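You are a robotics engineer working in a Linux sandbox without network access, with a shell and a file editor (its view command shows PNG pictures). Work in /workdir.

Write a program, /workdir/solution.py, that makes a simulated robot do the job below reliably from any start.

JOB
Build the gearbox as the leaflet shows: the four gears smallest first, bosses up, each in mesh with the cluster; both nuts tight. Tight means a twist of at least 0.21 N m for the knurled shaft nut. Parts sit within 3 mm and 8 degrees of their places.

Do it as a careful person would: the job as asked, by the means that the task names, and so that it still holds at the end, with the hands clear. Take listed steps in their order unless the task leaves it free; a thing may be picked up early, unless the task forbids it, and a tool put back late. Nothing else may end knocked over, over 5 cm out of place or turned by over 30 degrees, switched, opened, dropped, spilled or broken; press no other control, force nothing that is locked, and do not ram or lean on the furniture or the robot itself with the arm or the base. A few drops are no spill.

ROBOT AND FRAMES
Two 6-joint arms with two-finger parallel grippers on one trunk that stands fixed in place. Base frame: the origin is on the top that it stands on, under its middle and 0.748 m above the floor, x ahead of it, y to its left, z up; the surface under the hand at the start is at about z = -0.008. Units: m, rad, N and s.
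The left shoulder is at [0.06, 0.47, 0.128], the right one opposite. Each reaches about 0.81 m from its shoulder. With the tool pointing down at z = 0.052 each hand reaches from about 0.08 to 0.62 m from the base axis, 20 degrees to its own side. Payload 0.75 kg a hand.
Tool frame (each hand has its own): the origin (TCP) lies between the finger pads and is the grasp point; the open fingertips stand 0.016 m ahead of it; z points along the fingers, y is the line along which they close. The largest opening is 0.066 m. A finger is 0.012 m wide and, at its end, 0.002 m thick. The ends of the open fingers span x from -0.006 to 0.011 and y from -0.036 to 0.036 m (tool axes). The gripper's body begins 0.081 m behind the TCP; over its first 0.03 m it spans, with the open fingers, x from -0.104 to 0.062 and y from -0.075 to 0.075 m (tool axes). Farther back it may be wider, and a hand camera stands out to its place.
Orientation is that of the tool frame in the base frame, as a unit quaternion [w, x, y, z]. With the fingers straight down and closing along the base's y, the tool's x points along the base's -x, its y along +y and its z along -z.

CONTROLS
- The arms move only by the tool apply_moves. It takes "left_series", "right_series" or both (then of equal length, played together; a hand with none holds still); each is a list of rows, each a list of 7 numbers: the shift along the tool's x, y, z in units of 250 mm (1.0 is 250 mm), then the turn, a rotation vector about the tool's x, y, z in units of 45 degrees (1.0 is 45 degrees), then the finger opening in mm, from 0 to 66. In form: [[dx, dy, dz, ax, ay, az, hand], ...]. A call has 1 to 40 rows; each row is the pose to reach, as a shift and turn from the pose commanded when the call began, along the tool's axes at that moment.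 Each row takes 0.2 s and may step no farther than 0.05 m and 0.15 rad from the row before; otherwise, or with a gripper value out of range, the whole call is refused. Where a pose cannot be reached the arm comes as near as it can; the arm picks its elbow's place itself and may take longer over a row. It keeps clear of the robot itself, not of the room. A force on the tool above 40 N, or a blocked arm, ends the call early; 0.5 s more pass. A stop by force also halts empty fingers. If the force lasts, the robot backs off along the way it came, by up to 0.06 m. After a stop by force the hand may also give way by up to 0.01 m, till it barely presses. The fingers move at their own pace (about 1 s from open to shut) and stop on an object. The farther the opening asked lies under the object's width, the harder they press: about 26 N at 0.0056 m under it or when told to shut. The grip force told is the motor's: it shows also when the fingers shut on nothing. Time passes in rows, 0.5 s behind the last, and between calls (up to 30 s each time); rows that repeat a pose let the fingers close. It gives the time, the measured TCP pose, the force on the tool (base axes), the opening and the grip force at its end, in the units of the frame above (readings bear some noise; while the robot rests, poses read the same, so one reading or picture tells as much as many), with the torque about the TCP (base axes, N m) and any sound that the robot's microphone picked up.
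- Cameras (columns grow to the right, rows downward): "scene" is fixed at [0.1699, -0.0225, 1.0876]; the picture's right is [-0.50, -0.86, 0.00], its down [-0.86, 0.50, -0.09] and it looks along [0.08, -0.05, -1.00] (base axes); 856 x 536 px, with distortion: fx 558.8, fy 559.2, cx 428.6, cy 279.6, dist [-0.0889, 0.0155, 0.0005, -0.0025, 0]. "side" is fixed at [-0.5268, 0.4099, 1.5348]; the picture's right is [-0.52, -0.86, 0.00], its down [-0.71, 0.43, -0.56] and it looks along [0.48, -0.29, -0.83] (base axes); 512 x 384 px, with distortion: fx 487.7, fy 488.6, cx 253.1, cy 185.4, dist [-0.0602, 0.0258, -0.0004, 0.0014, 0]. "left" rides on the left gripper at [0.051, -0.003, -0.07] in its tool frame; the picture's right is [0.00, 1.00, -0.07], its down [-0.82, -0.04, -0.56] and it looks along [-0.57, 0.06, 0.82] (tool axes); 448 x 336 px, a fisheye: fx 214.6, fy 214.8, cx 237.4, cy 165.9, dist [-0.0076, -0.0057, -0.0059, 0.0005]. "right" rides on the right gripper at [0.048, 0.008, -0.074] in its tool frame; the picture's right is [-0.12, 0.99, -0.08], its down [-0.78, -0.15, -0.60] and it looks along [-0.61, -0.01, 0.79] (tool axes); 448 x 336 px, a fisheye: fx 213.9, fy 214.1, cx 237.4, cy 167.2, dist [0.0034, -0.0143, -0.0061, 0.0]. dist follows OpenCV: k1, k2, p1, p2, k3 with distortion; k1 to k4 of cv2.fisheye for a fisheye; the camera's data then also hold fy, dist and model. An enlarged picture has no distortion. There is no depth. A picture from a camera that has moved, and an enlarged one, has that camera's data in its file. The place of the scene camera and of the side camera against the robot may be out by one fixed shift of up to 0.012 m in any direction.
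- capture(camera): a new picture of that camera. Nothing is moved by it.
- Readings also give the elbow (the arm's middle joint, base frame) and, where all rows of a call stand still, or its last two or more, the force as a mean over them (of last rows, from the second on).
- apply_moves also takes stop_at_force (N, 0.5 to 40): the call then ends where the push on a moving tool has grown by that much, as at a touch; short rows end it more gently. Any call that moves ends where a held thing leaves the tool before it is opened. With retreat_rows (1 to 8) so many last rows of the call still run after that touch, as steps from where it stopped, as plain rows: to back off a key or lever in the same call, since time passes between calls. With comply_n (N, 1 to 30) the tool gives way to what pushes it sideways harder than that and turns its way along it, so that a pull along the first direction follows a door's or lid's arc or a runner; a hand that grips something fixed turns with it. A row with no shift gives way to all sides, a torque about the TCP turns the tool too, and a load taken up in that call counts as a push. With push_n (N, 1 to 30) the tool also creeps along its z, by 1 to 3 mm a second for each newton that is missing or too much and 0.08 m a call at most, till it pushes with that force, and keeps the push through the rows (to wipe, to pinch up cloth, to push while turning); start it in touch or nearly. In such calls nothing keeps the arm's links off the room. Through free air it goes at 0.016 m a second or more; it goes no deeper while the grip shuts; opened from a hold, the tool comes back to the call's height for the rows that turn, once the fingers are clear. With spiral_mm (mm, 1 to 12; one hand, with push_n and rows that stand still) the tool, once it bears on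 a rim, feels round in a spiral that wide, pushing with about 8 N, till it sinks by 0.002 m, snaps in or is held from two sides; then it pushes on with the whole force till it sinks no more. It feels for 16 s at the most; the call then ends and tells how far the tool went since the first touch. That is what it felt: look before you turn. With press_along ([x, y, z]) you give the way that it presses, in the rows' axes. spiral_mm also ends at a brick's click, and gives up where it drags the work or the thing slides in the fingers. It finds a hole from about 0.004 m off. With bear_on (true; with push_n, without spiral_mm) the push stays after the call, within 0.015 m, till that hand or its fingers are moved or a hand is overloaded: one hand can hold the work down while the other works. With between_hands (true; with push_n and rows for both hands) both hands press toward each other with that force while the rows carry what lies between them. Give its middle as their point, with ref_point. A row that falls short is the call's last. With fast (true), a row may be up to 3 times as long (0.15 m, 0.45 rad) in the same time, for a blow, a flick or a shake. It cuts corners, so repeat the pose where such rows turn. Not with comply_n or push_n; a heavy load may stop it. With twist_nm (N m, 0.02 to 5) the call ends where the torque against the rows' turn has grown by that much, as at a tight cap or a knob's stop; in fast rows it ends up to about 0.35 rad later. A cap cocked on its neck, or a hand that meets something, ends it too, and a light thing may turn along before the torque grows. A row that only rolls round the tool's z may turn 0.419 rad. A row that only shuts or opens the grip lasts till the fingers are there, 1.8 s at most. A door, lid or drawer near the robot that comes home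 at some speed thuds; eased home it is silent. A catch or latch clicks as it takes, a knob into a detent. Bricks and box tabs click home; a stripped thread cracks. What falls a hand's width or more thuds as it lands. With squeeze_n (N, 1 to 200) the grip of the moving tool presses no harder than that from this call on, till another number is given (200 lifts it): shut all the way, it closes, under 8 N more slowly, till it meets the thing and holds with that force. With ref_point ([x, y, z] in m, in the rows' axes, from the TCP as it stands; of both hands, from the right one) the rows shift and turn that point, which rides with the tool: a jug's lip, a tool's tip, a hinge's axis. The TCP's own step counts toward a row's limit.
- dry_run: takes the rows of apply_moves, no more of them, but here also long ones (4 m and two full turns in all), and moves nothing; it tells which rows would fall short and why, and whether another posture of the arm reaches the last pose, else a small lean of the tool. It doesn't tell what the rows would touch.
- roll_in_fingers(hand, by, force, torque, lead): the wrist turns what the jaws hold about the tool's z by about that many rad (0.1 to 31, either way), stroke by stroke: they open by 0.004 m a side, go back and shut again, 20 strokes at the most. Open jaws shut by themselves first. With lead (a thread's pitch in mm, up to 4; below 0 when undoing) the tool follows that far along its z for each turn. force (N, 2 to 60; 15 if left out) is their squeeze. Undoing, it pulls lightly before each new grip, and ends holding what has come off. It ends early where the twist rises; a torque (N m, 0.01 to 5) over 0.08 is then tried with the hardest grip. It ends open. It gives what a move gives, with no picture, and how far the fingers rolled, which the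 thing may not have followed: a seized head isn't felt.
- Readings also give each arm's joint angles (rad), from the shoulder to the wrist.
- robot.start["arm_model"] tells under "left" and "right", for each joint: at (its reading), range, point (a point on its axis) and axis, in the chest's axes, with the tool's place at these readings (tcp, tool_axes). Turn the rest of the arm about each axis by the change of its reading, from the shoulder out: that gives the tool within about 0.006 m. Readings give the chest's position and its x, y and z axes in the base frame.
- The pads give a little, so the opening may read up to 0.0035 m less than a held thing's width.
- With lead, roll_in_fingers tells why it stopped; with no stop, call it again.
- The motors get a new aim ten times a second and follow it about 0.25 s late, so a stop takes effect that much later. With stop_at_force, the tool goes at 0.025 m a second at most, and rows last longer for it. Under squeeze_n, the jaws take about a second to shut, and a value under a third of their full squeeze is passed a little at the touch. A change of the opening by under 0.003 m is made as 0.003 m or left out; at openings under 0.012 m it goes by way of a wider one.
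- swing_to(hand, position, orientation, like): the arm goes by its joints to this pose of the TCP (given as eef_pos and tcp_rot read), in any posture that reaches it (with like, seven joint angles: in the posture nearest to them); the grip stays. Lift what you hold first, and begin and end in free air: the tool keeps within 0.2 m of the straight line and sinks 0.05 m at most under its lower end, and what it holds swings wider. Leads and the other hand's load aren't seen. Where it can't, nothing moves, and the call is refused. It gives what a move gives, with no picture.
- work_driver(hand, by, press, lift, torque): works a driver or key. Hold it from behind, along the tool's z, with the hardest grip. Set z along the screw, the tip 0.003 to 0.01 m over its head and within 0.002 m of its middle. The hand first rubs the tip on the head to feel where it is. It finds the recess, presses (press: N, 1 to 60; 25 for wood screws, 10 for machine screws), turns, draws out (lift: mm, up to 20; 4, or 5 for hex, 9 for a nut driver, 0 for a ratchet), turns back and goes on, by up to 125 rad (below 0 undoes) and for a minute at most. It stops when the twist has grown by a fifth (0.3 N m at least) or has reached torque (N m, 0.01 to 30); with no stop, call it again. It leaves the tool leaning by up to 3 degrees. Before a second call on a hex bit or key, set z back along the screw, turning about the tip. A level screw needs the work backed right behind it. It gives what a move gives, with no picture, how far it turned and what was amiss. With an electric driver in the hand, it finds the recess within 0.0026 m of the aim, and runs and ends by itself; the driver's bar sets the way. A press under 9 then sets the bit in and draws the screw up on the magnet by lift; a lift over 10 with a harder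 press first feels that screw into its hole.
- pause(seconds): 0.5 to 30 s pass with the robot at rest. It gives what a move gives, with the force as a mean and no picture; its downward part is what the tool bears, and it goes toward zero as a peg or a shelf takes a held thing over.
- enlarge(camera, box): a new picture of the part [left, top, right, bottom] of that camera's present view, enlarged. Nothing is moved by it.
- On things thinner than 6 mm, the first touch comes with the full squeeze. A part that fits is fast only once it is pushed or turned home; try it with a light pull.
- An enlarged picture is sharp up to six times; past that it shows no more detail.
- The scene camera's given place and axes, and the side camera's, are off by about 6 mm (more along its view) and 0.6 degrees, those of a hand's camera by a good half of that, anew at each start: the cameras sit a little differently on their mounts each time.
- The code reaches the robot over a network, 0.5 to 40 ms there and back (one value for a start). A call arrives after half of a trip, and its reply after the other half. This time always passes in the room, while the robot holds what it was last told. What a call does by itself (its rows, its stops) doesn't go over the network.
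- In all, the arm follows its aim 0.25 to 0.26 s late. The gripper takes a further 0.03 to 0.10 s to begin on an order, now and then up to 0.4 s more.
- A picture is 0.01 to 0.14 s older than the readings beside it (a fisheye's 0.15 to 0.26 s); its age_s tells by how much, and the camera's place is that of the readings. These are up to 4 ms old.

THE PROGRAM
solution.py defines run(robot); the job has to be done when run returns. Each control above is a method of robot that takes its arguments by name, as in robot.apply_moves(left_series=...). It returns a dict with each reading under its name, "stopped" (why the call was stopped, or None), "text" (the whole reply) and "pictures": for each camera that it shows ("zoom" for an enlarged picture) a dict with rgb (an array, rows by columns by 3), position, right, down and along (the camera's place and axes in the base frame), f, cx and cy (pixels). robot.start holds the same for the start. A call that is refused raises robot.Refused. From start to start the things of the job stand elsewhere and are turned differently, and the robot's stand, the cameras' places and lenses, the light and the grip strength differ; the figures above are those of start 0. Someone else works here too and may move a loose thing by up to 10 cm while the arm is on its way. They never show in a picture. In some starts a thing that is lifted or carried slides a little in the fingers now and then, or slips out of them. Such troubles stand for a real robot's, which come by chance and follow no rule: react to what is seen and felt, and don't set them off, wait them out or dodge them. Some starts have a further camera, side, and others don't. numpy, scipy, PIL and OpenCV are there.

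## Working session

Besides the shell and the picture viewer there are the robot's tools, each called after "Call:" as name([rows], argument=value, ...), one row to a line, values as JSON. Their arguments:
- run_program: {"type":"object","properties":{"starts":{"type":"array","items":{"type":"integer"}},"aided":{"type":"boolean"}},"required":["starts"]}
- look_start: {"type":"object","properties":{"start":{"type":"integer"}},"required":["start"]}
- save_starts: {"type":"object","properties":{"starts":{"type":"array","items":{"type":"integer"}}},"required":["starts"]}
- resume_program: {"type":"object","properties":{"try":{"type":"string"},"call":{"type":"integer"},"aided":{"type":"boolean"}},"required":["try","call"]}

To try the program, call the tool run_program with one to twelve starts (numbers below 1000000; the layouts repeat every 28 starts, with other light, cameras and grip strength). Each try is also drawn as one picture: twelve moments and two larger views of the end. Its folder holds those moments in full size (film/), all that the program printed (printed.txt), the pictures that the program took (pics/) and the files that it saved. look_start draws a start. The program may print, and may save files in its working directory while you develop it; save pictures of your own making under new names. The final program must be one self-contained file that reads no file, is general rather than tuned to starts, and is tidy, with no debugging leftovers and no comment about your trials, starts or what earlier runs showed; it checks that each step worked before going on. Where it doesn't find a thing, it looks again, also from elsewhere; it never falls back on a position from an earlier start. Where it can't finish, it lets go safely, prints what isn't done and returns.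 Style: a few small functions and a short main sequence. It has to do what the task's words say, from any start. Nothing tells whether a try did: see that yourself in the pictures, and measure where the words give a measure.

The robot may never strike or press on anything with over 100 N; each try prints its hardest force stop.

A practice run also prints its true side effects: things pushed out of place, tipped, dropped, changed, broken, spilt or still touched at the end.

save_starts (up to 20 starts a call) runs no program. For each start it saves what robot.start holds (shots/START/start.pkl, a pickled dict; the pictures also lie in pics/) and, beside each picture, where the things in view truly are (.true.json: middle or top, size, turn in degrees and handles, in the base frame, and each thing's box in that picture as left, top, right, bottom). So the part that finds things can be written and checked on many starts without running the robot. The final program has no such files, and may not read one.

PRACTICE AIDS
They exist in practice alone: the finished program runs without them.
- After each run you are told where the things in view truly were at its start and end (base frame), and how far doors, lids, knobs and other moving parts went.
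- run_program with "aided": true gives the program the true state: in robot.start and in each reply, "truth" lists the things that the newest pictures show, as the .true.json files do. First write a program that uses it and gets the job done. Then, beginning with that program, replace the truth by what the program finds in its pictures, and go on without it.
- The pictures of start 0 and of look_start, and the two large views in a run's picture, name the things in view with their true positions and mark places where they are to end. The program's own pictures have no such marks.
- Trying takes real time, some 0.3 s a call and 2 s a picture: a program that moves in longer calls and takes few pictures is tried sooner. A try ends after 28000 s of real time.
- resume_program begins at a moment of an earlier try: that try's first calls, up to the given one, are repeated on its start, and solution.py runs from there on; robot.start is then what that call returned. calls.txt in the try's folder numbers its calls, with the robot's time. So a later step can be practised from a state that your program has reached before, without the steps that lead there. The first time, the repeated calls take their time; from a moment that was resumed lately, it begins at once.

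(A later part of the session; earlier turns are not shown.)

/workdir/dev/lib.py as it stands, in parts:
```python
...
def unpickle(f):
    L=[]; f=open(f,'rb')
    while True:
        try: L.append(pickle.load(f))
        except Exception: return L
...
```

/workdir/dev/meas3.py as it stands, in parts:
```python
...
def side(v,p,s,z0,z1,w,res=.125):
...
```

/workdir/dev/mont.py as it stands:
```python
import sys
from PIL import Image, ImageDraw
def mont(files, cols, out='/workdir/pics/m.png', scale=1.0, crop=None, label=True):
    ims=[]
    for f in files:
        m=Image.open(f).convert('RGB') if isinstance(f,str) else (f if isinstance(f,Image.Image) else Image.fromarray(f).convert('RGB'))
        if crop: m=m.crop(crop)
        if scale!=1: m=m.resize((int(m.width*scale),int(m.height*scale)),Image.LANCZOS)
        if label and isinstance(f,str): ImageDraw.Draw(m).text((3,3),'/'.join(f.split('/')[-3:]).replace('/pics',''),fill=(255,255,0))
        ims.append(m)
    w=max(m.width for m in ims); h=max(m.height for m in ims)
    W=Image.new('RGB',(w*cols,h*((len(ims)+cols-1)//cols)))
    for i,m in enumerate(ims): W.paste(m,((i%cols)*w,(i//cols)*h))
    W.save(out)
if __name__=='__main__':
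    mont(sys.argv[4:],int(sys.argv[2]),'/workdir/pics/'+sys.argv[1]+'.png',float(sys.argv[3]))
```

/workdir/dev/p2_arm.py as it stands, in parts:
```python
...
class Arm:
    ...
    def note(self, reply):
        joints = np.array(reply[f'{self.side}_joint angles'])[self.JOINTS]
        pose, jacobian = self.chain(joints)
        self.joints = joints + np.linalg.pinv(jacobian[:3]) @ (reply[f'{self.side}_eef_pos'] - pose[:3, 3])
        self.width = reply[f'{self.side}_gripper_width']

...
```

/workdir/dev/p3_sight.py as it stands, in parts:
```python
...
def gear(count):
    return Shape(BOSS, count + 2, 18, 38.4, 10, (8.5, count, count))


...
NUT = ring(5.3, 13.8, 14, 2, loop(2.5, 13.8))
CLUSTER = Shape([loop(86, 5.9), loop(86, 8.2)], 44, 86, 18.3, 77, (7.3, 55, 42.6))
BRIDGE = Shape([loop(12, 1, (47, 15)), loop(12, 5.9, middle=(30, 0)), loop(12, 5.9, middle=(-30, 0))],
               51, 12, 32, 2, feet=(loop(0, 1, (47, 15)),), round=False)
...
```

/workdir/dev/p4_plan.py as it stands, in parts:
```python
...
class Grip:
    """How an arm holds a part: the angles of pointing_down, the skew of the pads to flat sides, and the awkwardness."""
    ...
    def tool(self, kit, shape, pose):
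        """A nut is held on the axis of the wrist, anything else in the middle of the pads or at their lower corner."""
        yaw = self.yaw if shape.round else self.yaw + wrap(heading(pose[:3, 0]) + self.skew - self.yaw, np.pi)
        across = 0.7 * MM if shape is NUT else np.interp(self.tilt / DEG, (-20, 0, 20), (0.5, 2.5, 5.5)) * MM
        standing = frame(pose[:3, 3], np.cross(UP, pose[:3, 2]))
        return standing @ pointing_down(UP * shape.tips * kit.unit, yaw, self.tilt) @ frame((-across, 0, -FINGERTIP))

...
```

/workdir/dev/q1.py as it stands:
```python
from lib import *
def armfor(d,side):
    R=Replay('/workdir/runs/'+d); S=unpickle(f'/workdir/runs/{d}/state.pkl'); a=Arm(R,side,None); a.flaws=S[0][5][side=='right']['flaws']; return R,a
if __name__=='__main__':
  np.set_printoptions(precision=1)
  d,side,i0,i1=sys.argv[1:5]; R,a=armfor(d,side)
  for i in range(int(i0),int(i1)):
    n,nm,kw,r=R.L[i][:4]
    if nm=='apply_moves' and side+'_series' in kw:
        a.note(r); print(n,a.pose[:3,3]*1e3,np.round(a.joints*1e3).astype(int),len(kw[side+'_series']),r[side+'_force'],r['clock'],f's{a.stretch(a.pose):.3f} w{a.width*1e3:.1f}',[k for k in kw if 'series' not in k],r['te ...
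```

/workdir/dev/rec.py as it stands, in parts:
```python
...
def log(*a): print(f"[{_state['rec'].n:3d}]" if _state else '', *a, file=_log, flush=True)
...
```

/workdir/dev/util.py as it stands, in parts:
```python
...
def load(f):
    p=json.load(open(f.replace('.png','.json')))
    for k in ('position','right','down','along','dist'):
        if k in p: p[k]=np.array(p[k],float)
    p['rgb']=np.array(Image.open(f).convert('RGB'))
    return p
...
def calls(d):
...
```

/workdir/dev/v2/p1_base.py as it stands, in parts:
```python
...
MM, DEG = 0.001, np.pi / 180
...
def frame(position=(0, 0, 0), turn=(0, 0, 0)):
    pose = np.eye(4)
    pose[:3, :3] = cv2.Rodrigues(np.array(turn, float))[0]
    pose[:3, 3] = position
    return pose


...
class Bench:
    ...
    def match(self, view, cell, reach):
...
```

```bash
cd /workdir/dev; cat > q10.py <<'E'
from q1 import *
np.set_printoptions(precision=2)
for d in sorted(glob.glob('/workdir/runs/'+sys.argv[1]+'*')):
    L=calls(d); o=[]
    for i,(n,nm,kw,r,_) in enumerate(L):
        if nm=='apply_moves' and kw.get('twist_nm',0)>0.2:
            s='left' if 'left_series' in kw else 'right'; b=L[i-1][3]
            o.append(f"{n}{s[0]} {abs(r[s+'_joint angles'][6]-b[s+'_joint angles'][6]):.2f}rad T{b[s+'_ft_torque'][2]:.2f}>{r[s+'_ft_torque'][2]:.2f} w{b[s+'_gripper_width']*1e3:.1f}>{r[s+'_gripper_width']*1e3:.1f} F{r[s+'_finger_force']:.0f} {'stop' if r['stopped'] else 'NO'}")
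        if r.get('heard') and r['heard']!='thud': o.append(r['heard'])
    print(d[-2:],' | '.join(o))
E
python q10.py 023 | grep -v pics; python q10.py 021 | grep -v pics; grep -h "seat" ../runs/023_start40/log.txt | tail -3; ./L 023_start40 760 806 250 | grep -v pinch
```

```text
33 
34 756r 0.56rad T0.03>-0.03 w26.4>24.5 F29 stop | 811l 0.00rad T-0.05>0.00 w26.2>26.2 F28 NO | 819l 0.00rad T-0.07>-0.07 w26.4>26.4 F27 NO | 848l 0.00rad T-0.05>-0.03 w24.5>24.5 F28 NO | 882l 0.00rad T0.05>0.03 w26.2>26.2 F29 NO | 892l 0.00rad T-0.03>-0.07 w26.2>26.2 F28 NO | 945l 0.00rad T0.02>0.02 w26.4>26.4 F28 NO | 956l 0.00rad T0.03>0.05 w26.4>26.4 F28 NO | 984l 0.00rad T0.03>0.04 w24.5>24.5 F28 NO | 1008l 0.25rad T-0.06>0.00 w25.1>24.5 F28 stop
35 
36 618r 1.14rad T0.04>0.10 w26.0>24.0 F27 NO | 631r 0.72rad T0.04>0.01 w25.3>24.4 F27 stop | 731r 1.14rad T0.12>0.14 w25.7>25.5 F27 NO | 744r 0.97rad T0.07>0.00 w24.4>25.3 F27 stop
37 624r 0.52rad T0.00>0.00 w25.4>23.7 F33 stop | 676l 0.00rad T0.00>0.08 w23.5>23.5 F33 NO | 690l 0.00rad T0.00>0.02 w23.5>23.5 F33 NO | 701l 0.00rad T0.01>0.03 w23.5>23.5 F33 NO | 727l 0.00rad T0.01>0.06 w25.2>25.2 F33 NO | 737l 0.00rad T-0.07>0.02 w25.2>25.2 F33 NO | 747l 0.00rad T0.02>0.03 w25.0>25.0 F33 NO | 798l 0.00rad T-0.01>0.09 w23.5>23.5 F33 NO | 809l 0.00rad T-0.03>0.02 w23.5>23.5 F33 NO | 819l 0.00rad T0.00>0.00 w23.5>23.5 F33 NO | 850l 0.00rad T-0.04>0.05 w25.1>25.1 F33 NO | 880l 0.00rad T-0.06>-0.03 w23.5>23.5 F33 NO | 890l 0.00rad T0.03>0.05 w23.5>23.5 F33 NO | 900l 0.00rad T0.00>-0.01 w23.5>23.5 F33 NO | 912l 0.00rad T0.01>-0.04 w23.5>23.5 F33 NO | 921l 0.00rad T-0.06>-0.02 w23.5>23.5 F33 NO | 945l 0.00rad T-0.04>0.08 w25.2>25.2 F33 NO | 956l 0.00rad T0.01>0.04 w25.2>25.2 F33 NO | 979l 0.46rad T-0.12>-0.05 w25.4>23.7 F33 stop
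40 696r 0.85rad T0.05>-0.06 w25.0>24.1 F25 stop | 773r 1.13rad T0.09>0.23 w25.6>23.6 F26 NO | 785r 1.14rad T0.03>0.23 w25.3>21.5 F26 NO | 797r 0.77rad T0.06>0.03 w25.2>24.6 F26 stop
43 568r 0.77rad T0.06>-0.05 w24.8>23.6 F33 stop | 669r 0.15rad T0.03>0.02 w23.6>23.8 F33 stop
47 
49 693r 0.29rad T-0.14>-0.01 w24.4>23.8 F31 stop | 1017l 0.00rad T-0.02>0.02 w25.5>25.3 F31 NO | 1029l 0.00rad T0.06>0.06 w25.3>25.3 F32 NO | 1040l 0.00rad T-0.01>0.00 w25.3>25.3 F31 NO | 1051l 0.00rad T-0.02>-0.01 w25.3>25.3 F30 NO | 1062l 0.00rad T-0.05>-0.02 w25.3>25.3 F32 NO | 1076l 0.00rad T0.01>-0.02 w25.3>25.3 F30 NO | 1090l 0.00rad T0.01>0.02 w25.0>24.9 F32 NO | 1101l 0.00rad T0.00>0.03 w25.0>25.0 F31 NO | 1132l 0.00rad T-0.01>0.10 w25.6>25.6 F31 NO | 1143l 0.00rad T-0.02>0.09 w25.6>25.6 F32 NO | 1154l 0.00rad T0.03>0.00 w25.6>25.6 F31 NO | 1162l 0.00rad T0.00>0.02 w25.6>25.6 F31 NO | 1190l 0.00rad T0.05>0.00 w23.8>23.8 F30 NO | 1199l 0.00rad T-0.03>0.04 w23.8>23.8 F30 NO | 1228l 0.00rad T-0.01>-0.03 w23.8>23.8 F30 NO | 1236l 0.00rad T0.01>0.01 w23.8>23.8 F32 NO | 1287l 0.00rad T-0.05>-0.06 w24.6>24.4 F31 NO | 1298l 0.00rad T-0.05>-0.04 w24.4>24.4 F31 NO | 1310l 0.00rad T0.01>-0.05 w24.4>24.1 F31 NO | 1341l 0.16rad T0.02>-0.03 w23.8>23.8 F31 stop
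50 583r 0.66rad T0.06>-0.04 w26.1>24.4 F28 stop | 646l 0.00rad T0.01>0.00 w24.4>24.4 F28 NO | 659l 0.00rad T0.09>0.11 w24.4>24.4 F28 NO | 691l 0.00rad T0.06>0.02 w24.4>24.4 F28 NO | 701l 0.00rad T0.04>0.00 w24.4>24.4 F28 NO | 736l 0.00rad T0.00>0.08 w24.4>24.4 F28 NO | 767l 0.00rad T0.03>0.07 w24.4>24.4 F28 NO | 777l 0.00rad T-0.05>0.04 w24.4>24.4 F28 NO | 837l 0.00rad T-0.02>-0.01 w24.4>24.4 F28 NO | 845l 0.00rad T0.03>0.01 w24.4>24.4 F28 NO | 853l 0.00rad T-0.02>0.00 w24.4>24.4 F28 NO | 879l 0.29rad T-0.05>-0.03 w24.8>24.4 F28 stop
52 481r 0.26rad T-0.03>-0.06 w24.7>24.0 F29 stop | 773r 0.48rad T0.01>-0.04 w25.7>24.0 F29 stop
57 
60 
63 
64 
75 634r 0.47rad T-0.03>-0.06 w25.0>23.5 F33 stop
77 637r 0.26rad T-0.03>-0.10 w24.9>23.9 F30 stop
[703]   seat 0.72 [-0.3  0.2  0.6] 
[726]   seat 0.68 [-0.3  0.2  9.1] 
[804]   seat 0.71 [-0.7  0.5  0.2] 
[763]   stroke 2.2 w 25.8 [ 0.4 -0.2]
[767]    .. apply_moves {'stopped': 'stopped in row 7 (right hand): the torque grew by the amount asked; the commanded pose is now the measured one'}
[767]   stroke -0.7 w 24.4 [ 1.7 -4. ]
[773]   stroke 0.5 w 23.6 [-4.3 -2.8]
[779]    .. apply_moves {'stopped': 'stopped in row 4 (right hand): the torque grew by the amount asked; the commanded pose is now the measured one'}
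[779]   stroke -1.5 w 24.8 [-7.2  3.8]
[785]   stroke 0.5 w 21.5 [-5.9 -4.4]
[791]    .. apply_moves {'stopped': 'stopped in row 5 (right hand): the torque grew by the amount asked; the commanded pose is now the measured one'}
[791]   stroke -1.5 w 24.3 [-9.1  4.5]
[797]    .. apply_moves {'stopped': 'stopped in row 30 (right hand): the torque grew by the amount asked; the commanded pose is now the measured one'}
[797]   tight 0.18 w 24.6 [ 0.5 -0.3] [0.33, -0.17, 0.03] 25.5
[802]   plate [-0.1 -0.1  0.5] 
[804]   seat 0.71 [-0.7  0.5  0.2] 
[805] END [] 1310.7
```

```bash
cd /workdir/dev; cat > q11.py <<'E'
import re,sys,glob
# one line per threading
for f in sorted(glob.glob('/workdir/runs/'+sys.argv[1]+'*/log.txt')):
    o=None; name=''
    for l in open(f):
        n=l[1:l.index(']')].strip(); t=l[l.index(']')+1:].strip(); nums=lambda s:[float(x) for x in re.findall(r'-?\d+\.\d*',s)]
        if t.startswith('plan'): name=re.sub(r' \d+ \(.*\)','',t[5:t.index('[')])+'t%d'%nums(t[t.index('['):])[0]
        if t.startswith('held'): o=[f"{f.split('start')[1].split('/')[0]}@{n} {name} {t[5:]}"]; c=0; dn=0
        if t.startswith('at grip') and o is not None: o.append('REGRIP')
        if o is None: continue
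        if t.startswith('descend'): dn+=1
        if t.startswith('sink') and 'caught' in t: c+=1; o.append('%.0f'%nums(t)[2])
        if t.startswith('SETBACK'): o.append('SB:'+t[8:25])
        if t.startswith('seat'): o.append('seat%.1f'%nums(t)[3])
        if t.startswith(('=====','END','plan')):
            if c>=int(sys.argv[2]): print(re.sub(' +',' ',' '.join(o)),'d%d'%dn)
            o=None
E
python q11.py 023 5
```

```text
33@260 large gear left t10 0.65 w -0.7 [0.6 0.7 2.3] 22 22 6 6 6 6 7 7 7 6 seat1.2 d2
34@615 bridge right t0 0.67 w -0.8 [-0.2 0.3 0.8 0.2 0.1] 23 23 22 6 6 6 5 seat10.4 REGRIP 10 8 8 seat0.8 d11
37@353 large gear right t0 0.75 w -1.1 [-0.4 0.1 2.1] 6 6 5 6 6 6 6 6 6 6 6 6 6 6 SB:it catches on its seat4.5 REGRIP seat0.9 d6
37@442 largest gear left t0 0.72 w -0.9 [0.6 0.8 0.7] 20 18 18 7 5 5 5 5 6 6 5 6 5 5 6 SB:it catches on its seat0.2 d2
37@529 bridge left t0 0.55 w -0.9 [ 0.4 1.1 -0.3 0.4 -0.2] 24 24 23 23 6 6 seat1.6 d2
40@135 gear cluster right t20 0.58 w -0.8 [ 0.1 0.8 3.3 -0.1 -1.1] 106 107 107 107 108 108 108 108 108 107 108 108 108 108 SB:it catches on its d2
43@200 small gear right t0 0.65 w -0.7 [-1. 0.6 1.3] 6 6 6 6 6 6 6 6 6 seat0.8 d1
43@252 large gear right t0 0.68 w -0.7 [-1.2 0.7 0.4] 6 6 6 5 5 5 6 5 5 5 5 SB:it catches on its seat2.8 REGRIP seat0.0 d4
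49@75 bronze washer left t10 0.59 w -1.6 [-0.7 0.9 0.9] 76 67 55 54 54 54 54 54 54 54 53 52 52 52 52 SB:it catches on its seat1.1 d4
49@251 small gear left t0 0.73 w -1.3 [-0.7 0.9 1.8] 8 8 7 8 8 seat-0.0 d1
49@288 large gear right t0 0.70 w -1.0 [-1. 0.4 2.3] 23 7 7 7 7 7 7 6 6 7 6 7 7 7 7 SB:it catches on its seat4.4 REGRIP seat0.9 d8
49@487 bridge right t0 0.66 w -0.9 [ 1.4 0.7 1.2 -0.2 -0.8] 25 8 8 8 7 7 7 7 7 6 seat-0.8 d2
50@168 gear cluster left t0 0.60 w -1.4 [-0.9 0.1 0.9 0.3 -0.6] 96 94 91 91 91 91 91 91 91 91 91 91 91 91 SB:it catches on its seat1.2 d5
50@231 smallest gear left t10 0.73 w -0.9 [-1.8 0.7 0.5] 7 7 7 7 7 seat-0.1 d2
52@221 small gear right t0 0.71 w -0.7 [-1.4 0.1 2.6] 7 7 7 7 7 7 7 7 7 seat1.0 d1
```

```bash
cd /workdir/dev; ./L 023_start49 700 1003 130 | grep -v "descend [1-9]" | head -70; grep -h "^\[....\?\] plan" ../runs/023_start36/log.txt | tail -5; grep -A14 "= bridge" ../runs/023_start36/log.txt
```

```text
[700]   seat 0.67 [-0.4  0.3 -0.4] 
[700] ===== second nut 1175.4
[911] plan second nut 61 (20 15) right [-30.    0.   13.3 -50.1] [111. 103.]
[914]   inspect 0.70 [1.1 0.8] 
[916]    descend 0 [-0.3 -2.5 -0.6]
[919]    descend 0 [-2.1 -0.4 -1.1]
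[921]   at grip [-0.3  0.2 -1.5]
[925]    descend 0 [-0.3 -0.5  0.7]
[928] plan second nut 0 (0 0) left [  0.    0.  -82.1 -62.6] None
[932]   inspect 0.61 [1.2 2. ] 
[934]    descend 0 [-0.7  0.2 -0.4]
[935]    descend 0 [-0.6 -0.8 -0.3]
[935]   at grip [-0.6 -0.7 -0.3]
[940]   held 0.41 w -1.4 [0.1 1.  2.2] 
[942]   plate [ 0.3  0.  -0.3] 
[943]    descend 0 [0.8 0.3 1.9]
[944]   sink 6 [-0.5 -1.7 11.1] 
[945]   sink 6 [-0.2 -1.5 11.1] 
[946]   hop [ 0.  -0.2  9.9]
[952]   plate [ 0.4  0.1 -0.6] 
[954]   seat 0.12 [-0.5 -0.3 -1.7] 
[954] SETBACK it is not on its shaft [array([260.8,  82.4, 178.8])]
[964]   candidate 0.61 [ 73.  166.   -7.5]
[974]   examine 0.71 [ 74.4 164.7  -7. ] [-1.3  2.1] ['', '', '']
[974] plan second nut 3 (3 0) left [   0.     0.  -102.3  -62.6] None
[977]   inspect 0.64 [-0.5 -0.6] 
[979]    descend 0 [ 0.5  0.8 -0.8]
[980]    descend 0 [0.6 1.2 0.6]
[980]   at grip [0.6 1.2 0.6]
[985]   held 0.43 w -2.6 [-1.3  0.9  0.5] 
[987]   plate [ 0.2 -0.1 -0.3] 
[988]    descend 0 [ 0.  -1.2 -1.1]
[991]   sink 6 [0.1 0.5 7.6] 
[997]   plate [ 0.3  0.  -0.5] 
[999]   seat 0.65 [0.2 0.1 8.1] 
[1003]   pinch [-0.2  0.4  2.1]
[392] plan black shim 22 (8 14) left [ 20.    0.  -55.6 -86.7] None
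[498] plan bridge 195 (109 59) left [-30.  -25.    8.7  65.3] [132.  82.]
[511] plan bridge 2 (1 1) right [ 0.   0.  65.3 90.3] None
[537] plan first nut 23 (23 0) right [  0.    0.  184.1  61.6] None
[638] plan second nut 0 (0 0) right [ 0.   0.  81.1 65.1] None
[430] ===== bridge 705.1
[498] plan bridge 195 (109 59) left [-30.  -25.    8.7  65.3] [132.  82.]
[501]   inspect 0.86 [1.9 0.9] 
[503]    descend 0 [0.3 1.  0.2]
[504]    descend 0 [ 0.7 -0.6 -0.3]
[504]   at grip [ 0.7 -0.6 -0.3]
[508]    descend 0 [-1.8 -0.   0.5]
[511] plan bridge 2 (1 1) right [ 0.   0.  65.3 90.3] None
[515]   inspect 0.85 [-0.4  0.7] 
[517]    descend 0 [ 0.4 -0.9 -4.2]
[519]    descend 1 [-0.4  0.2  0.9]
[520]    descend 0 [-0.6  0.9  0.4]
[520]   at grip [-0.6  0.9  0.4]
[525]   held 0.68 w -0.6 [ 0.1  0.7  2.5  0.3 -0.6] 
[527]   plate [ 0.3 -0.2  0. ] 
```

```bash
cd /workdir/dev; cat > q12.py <<'E'
from q1 import *
import re
np.set_printoptions(precision=1)
nums=lambda s:[float(x) for x in re.findall(r'-?\d+\.\d*',s)]
out=[]
for f in sorted(sum([glob.glob('/workdir/runs/'+p+'*/log.txt') for p in sys.argv[2:]],[])):
    d=f.split('/')[-2]; A={s:armfor(d,s)[1] for s in('left','right')}; R=armfor(d,'left')[0]; S=unpickle(f'/workdir/runs/{d}/state.pkl')[0]; z0=S[3]['z']; u=S[2]['unit']; o=None
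    for l in open(f):
        if not re.match(r'\[ *\d+\]',l): continue
        n=int(l[1:l.index(']')]); t=l[l.index(']')+1:].strip()
        if t.startswith('plan'): name=t[5:]; a=A['left' if ' left ' in t else 'right']; tilt=nums(t[t.index('['):])[0]
        if t.startswith('at grip'): a.note(R.L[n+1][3]); g=a.pose; ag=nums(t)
        if t.startswith('held') and re.search(sys.argv[1],name):
            sh=NUT if 'nut' in name else CLUSTER if 'clus' in name else BRIDGE if 'bridge' in name else gear(40)
            class K: unit=u
            kz=(Grip(a,tilt*DEG,0).tool(K,sh,frame((0,0,z0)))[2,3]-g[2,3])*1e3
            o=[d[4:],n,a.side[0],tilt,nums(t),round(kz,1),[]]
        if o and t.startswith(('sink','hop')): o[6].append(nums(t))
        if o and t.startswith('seat'): o.append(nums(t)); out.append(o); o=None
pickle.dump(out,open('q12.pkl','wb'))
if len(out)<40:
  for o in out: print(*o[:3],o[4],'kz',o[5],[s[2] for s in o[6]][:9],o[6][-1][:2] if o[6] else '',o[7][0],o[7][3])
E
python q12.py nut 018 021 023 | grep -v pics
```

```text
Traceback (most recent call last):
  File "/workdir/dev/q12.py", line 12, in <module>
    if t.startswith('at grip'): a.note(R.L[n+1][3]); g=a.pose; ag=nums(t)
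                                       ~~~^^^^^
IndexError: list index out of range
```

```bash
cd /workdir/dev; sed -i "s/if t.startswith('at grip'): a.note/if t.startswith('at grip') and n+1<len(R.L): a.note/" q12.py; python q12.py nut 018 021 023 | grep -v pics;  python q12.py 'st gear|ll gear|ge gear' 021 023 | grep -v pics; python - <<'E'
import pickle,numpy as np
o=pickle.load(open('q12.pkl','rb'))
X=[]
for r in o:
    z=[s[2] for s in r[6]]
    if z: X.append((r[4][4],r[5],z[-1],r[4][2],r[4][3],r[3],np.hypot(*r[6][-1][:2])))
X=np.array(X); X=X[X[:,2]<3.5]; print(len(X),X.mean(0).round(2),X.std(0).round(2)); print(np.corrcoef(X.T).round(2)); print(np.sort(X[:,0]))
E
```

```text
start56 425 r [0.43, -2.7, 2.3, 0.5, 3.5] kz 3.0 [6.9] [0.3, 0.5] 0.71 7.1
start56 510 r [0.43, -1.3, -0.5, 0.3, -0.3] kz -0.1 [11.5, 5.9] [0.8, 1.3] 0.7 7.2
start75 574 r [0.51, -2.2, 0.6, 0.8, 3.7] kz 1.5 [9.7] [0.0, 0.0] 0.74 9.0
start77 570 r [0.6, -2.6, 2.0, 0.9, 1.2] kz 0.4 [13.2, 7.5] [-0.2, 0.8] 0.69 7.2
start34 688 l [0.52, -1.4, -0.6, 0.7, -1.4] kz -0.4 [8.8] [0.7, -0.4] 0.73 8.1
start34 777 l [0.52, -2.5, -0.6, 0.2, 0.4] kz 0.4 [9.6] [0.7, -0.0] 0.71 8.1
start36 550 r [0.58, -2.3, 0.1, 0.8, 1.0] kz 1.0 [9.5] [-0.1, 0.3] 0.67 9.5
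start36 649 r [0.56, -2.3, -0.4, 0.5, 0.6] kz -0.5 [11.2, 11.2, 11.1, 11.1, 11.4, 11.0, 11.1, 11.0, 10.7] [-0.1, -0.5] 0.72 11.2
start37 565 l [0.53, -1.4, -0.4, 0.6, 1.2] kz -0.4 [8.4] [1.0, -0.2] 0.72 8.8
start37 643 l [0.5, -0.9, 1.4, 0.7, -0.2] kz -0.5 [8.5] [0.7, 0.3] 0.72 8.7
start40 637 r [0.48, -1.1, -1.6, 0.6, 2.0] kz 1.0 [9.3] [-1.0, 0.3] 0.69 9.6
start40 714 r [0.47, -2.3, -0.5, 0.6, 2.3] kz 0.3 [9.8] [-0.9, 0.8] 0.68 9.1
start43 489 r [0.47, -0.7, -0.6, 0.9, 2.1] kz 0.9 [10.7, 10.7, 10.7, 10.6] [0.6, 0.4] 0.72 8.9
start43 586 r [0.46, -2.3, 0.2, 0.9, 1.5] kz 0.8 [11.0, 11.0, 11.0, 10.9, 10.9, 10.8, 10.9, 10.8, 10.9] [0.2, 0.9] 0.71 10.0
start49 635 r [0.53, -2.6, 2.8, 0.1, 1.9] kz 1.4 [8.1] [-0.7, 0.4] 0.7 7.2
start49 940 l [0.41, -1.4, 0.1, 1.0, 2.2] kz 0.7 [11.1, 11.1, 9.9] [0.0, -0.2] 0.12 -1.7
start49 985 l [0.43, -2.6, -1.3, 0.9, 0.5] kz 0.9 [7.6] [0.1, 0.5] 0.65 8.1
start50 509 l [0.53, -2.5, 0.4, 0.6, 0.3] kz 0.7 [9.3] [0.7, -0.0] 0.7 8.2
start50 603 r [0.55, -1.2, -0.1, 0.4, -1.2] kz -0.3 [8.2] [-0.9, 0.5] 0.7 9.4
start52 410 r [0.56, -0.7, 0.7, 0.2, 0.3] kz 1.0 [9.4] [-0.5, 0.9] 0.68 9.2
start52 704 r [0.58, -2.4, 2.2, 0.4, 0.2] kz -0.1 [12.7, 9.3] [-0.0, 0.9] 0.69 9.0
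51 [ 1.02  0.32  0.92 -0.74  0.53  2.55  0.85] [1.42 0.71 0.88 0.82 0.22 5.18 0.47]
[[ 1.    0.48  0.47 -0.07 -0.14  0.04 -0.13]
 [ 0.48  1.    0.23  0.21  0.05  0.11 -0.04]
 [ 0.47  0.23  1.    0.05 -0.13  0.15 -0.19]
 [-0.07  0.21  0.05  1.   -0.02 -0.25 -0.28]
 [-0.14  0.05 -0.13 -0.02  1.   -0.1  -0.06]
 [ 0.04  0.11  0.15 -0.25 -0.1   1.    0.16]
 [-0.13 -0.04 -0.19 -0.28 -0.06  0.16  1.  ]]
[-4.  -3.5 -2.2 -0.8 -0.4 -0.4 -0.4 -0.3  0.2  0.2  0.3  0.4  0.5  0.5
  0.5  0.7  0.7  0.9  0.9  0.9  1.   1.1  1.2  1.2  1.3  1.3  1.3  1.3
  1.3  1.4  1.5  1.6  1.6  1.6  1.7  1.7  1.8  1.9  1.9  2.   2.   2.2
  2.3  2.3  2.4  2.5  2.5  2.6  2.7  3.   3.2]
```

```bash
cd /workdir/dev; python q1.py 023_start49 left 935 951; python q1.py 023_start49 left 988 996; python q1.py 023_start36 right 652 667; cd ../runs; python ../dev/mont.py a 3 0.55 023_start49/ov/0940_held.jpg 023_start49/ov/0942_plate.jpg 023_start49/ov/0954_seat.jpg 023_start49/ov/0985_held.jpg 023_start49/ov/0987_plate.jpg 023_start36/ov/06[67]*_seat.jpg
```

```text
935 [112.8 105.1  10.6] [1415  270 1987   59  883    9] 3 [0.6, -3.8, 5.5] 1284.2 s0.626 w40.6 [] 
936 [112.8 105.3   9.6] [1415  270 1991   59  877   16] 2 [1.9, -6.6, 7.9] 1285.5 s0.624 w25.0 ['squeeze_n'] 
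937 [112.6 106.6  53.9] [1415  182 1943   59 1016   17] 5 [0.7, 2.3, -9.8] 1287.2 s0.643 w25.0 [] 
938 [286.7  34.1 163.6] [1075  473 1109   70 1547    3] 14 [3.4, -8.2, 7.0] 1290.7 s0.898 w25.0 [] 
943 [284.5  33.1 143.4] [1085  481 1163   59 1491    9] 3 [4.6, -5.9, 6.8] 1295.1 s0.886 w25.0 [] 
944 [284.8  31.9 137.3] [1087  478 1189   56 1456   24] 3 [8.1, -14.0, 17.1] 1296.4 s0.880 w23.8 [] 
945 [285.   31.9 137.2] [1087  478 1190   54 1454   24] 2 [3.1, -6.4, 11.2] 1297.5 s0.880 w23.8 [] 
946 [285.2  33.1 136. ] [1086  478 1194   54 1455   24] 16 [10.7, -17.5, 7.0] 1301.4 s0.879 w23.8 [] 
947 [282.1  32.6 138.6] [ 1089   470  1198    61  1454 -2150] 9 [6.8, -14.3, 5.9] 1303.9 s0.878 w23.8 ['twist_nm'] 
948 [282.4  32.3 138.4] [ 1089   469  1199    61  1450 -2155] 2 [9.6, -17.0, 4.1] 1305.2 s0.878 w35.8 ['squeeze_n'] 
949 [283.8  32.6 156.6] [ 1089   468  1140    54  1513 -2147] 2 [-1.4, 3.6, -9.9] 1306.3 s0.891 w35.8 [] 
950 [260.5  82.4 178.7] [1084  266 1379   54 1488   12] 25 [9.5, -19.7, 5.4] 1312.1 s0.831 w65.8 [] 
988 [285.9  33.2 147.4] [1080  484 1146   63 1508    7] 3 [4.4, -9.4, 5.8] 1374.8 s0.890 w23.8 [] 
989 [285.9  32.7 151.6] [1081  484 1131   63 1522   16] 2 [-3.7, 7.6, -9.8] 1376.0 s0.893 w23.8 [] 
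990 [286.2  32.2 145.9] [1082  479 1158   61 1489   10] 2 [12.7, -22.1, 5.3] 1377.0 s0.887 w23.8 [] 
991 [285.9  32.5 134.8] [1084  488 1180   56 1467   12] 4 [3.9, -5.5, 12.2] 1378.5 s0.882 w23.8 [] 
992 [282.1  34.7 134. ] [ 1089   484  1190    54  1473 -2157] 9 [-4.1, 11.4, 7.4] 1381.0 s0.880 w23.8 ['twist_nm'] 
993 [284.2  31.6 133. ] [ 1089   486  1190    54  1455 -2169] 2 [0.5, -2.3, 5.5] 1382.3 s0.880 w35.8 ['squeeze_n'] 
994 [283.6  31.  161.5] [ 1089   484  1098    58  1553 -2171] 3 [-2.5, 4.3, -9.4] 1383.6 s0.901 w35.8 [] 
995 [261.   85.1 177.2] [1078  255 1400   59 1473    2] 25 [9.8, -18.3, 5.0] 1389.4 s0.825 w65.8 [] 
652 [253.8 -54.6 149.2] [1104  361 1334   66 1463  -30] 3 [1.7, 4.0, 5.1] 1058.3 s0.841 w24.2 [] 
653 [254.1 -53.8 162.2] [1102  352 1304   70 1492  -30] 2 [0.2, 0.1, -8.6] 1059.4 s0.849 w24.2 [] 
654 [253.8 -54.6 151.7] [1102  358 1330   70 1468  -30] 3 [1.1, 2.3, 6.1] 1060.7 s0.842 w24.2 [] 
655 [253.3 -54.3 143.7] [1103  360 1354   72 1438  -31] 4 [3.4, 8.7, 17.5] 1062.3 s0.836 w24.2 [] 
656 [253.3 -54.3 143.7] [1103  358 1356   72 1435  -31] 2 [3.8, 8.9, 19.0] 1063.4 s0.835 w24.2 [] 
657 [253.5 -54.3 143.7] [1104  349 1370   67 1417  -31] 16 [-2.3, -1.8, 9.1] 1067.3 s0.831 w24.2 [] 
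658 [253.5 -54.2 143.7] [1104  349 1370   68 1417  -30] 2 [-4.6, -7.6, 5.5] 1068.5 s0.831 w24.2 [] 
659 [253.3 -54.7 144. ] [1104  346 1374   68 1415  -33] 21 [-6.2, -12.9, -5.9] 1073.4 s0.830 w24.2 [] 
660 [253.4 -54.1 143.6] [1104  352 1366   68 1422  -31] 2 [-7.3, -11.6, 2.9] 1074.5 s0.832 w24.2 [] 
661 [253.4 -54.5 143.7] [1101  349 1371   75 1418  -33] 29 [8.5, 17.7, 5.0] 1081.1 s0.831 w24.2 [] 
662 [253.4 -54.5 143.6] [1102  351 1368   72 1421  -33] 2 [-8.8, -15.0, -0.6] 1082.2 s0.832 w24.2 [] 
663 [253.3 -54.9 143.3] [1104  350 1370   67 1421  -35] 15 [7.1, 18.6, 6.2] 1086.0 s0.831 w24.2 [] 
664 [253.1 -55.6 142.7] [1103  346 1378   68 1413 2157] 9 [1.1, 3.1, -4.1] 1088.5 s0.829 w24.2 ['twist_nm'] 
665 [253.4 -56.7 142.4] [1103  346 1379   66 1417 2168] 2 [-0.8, -0.7, -3.6] 1089.8 s0.829 w36.3 ['squeeze_n'] 
666 [253.7 -56.4 164.4] [1103  336 1321   66 1482 2168] 3 [0.4, 1.5, -8.7] 1091.1 s0.845 w36.3 [] 
```

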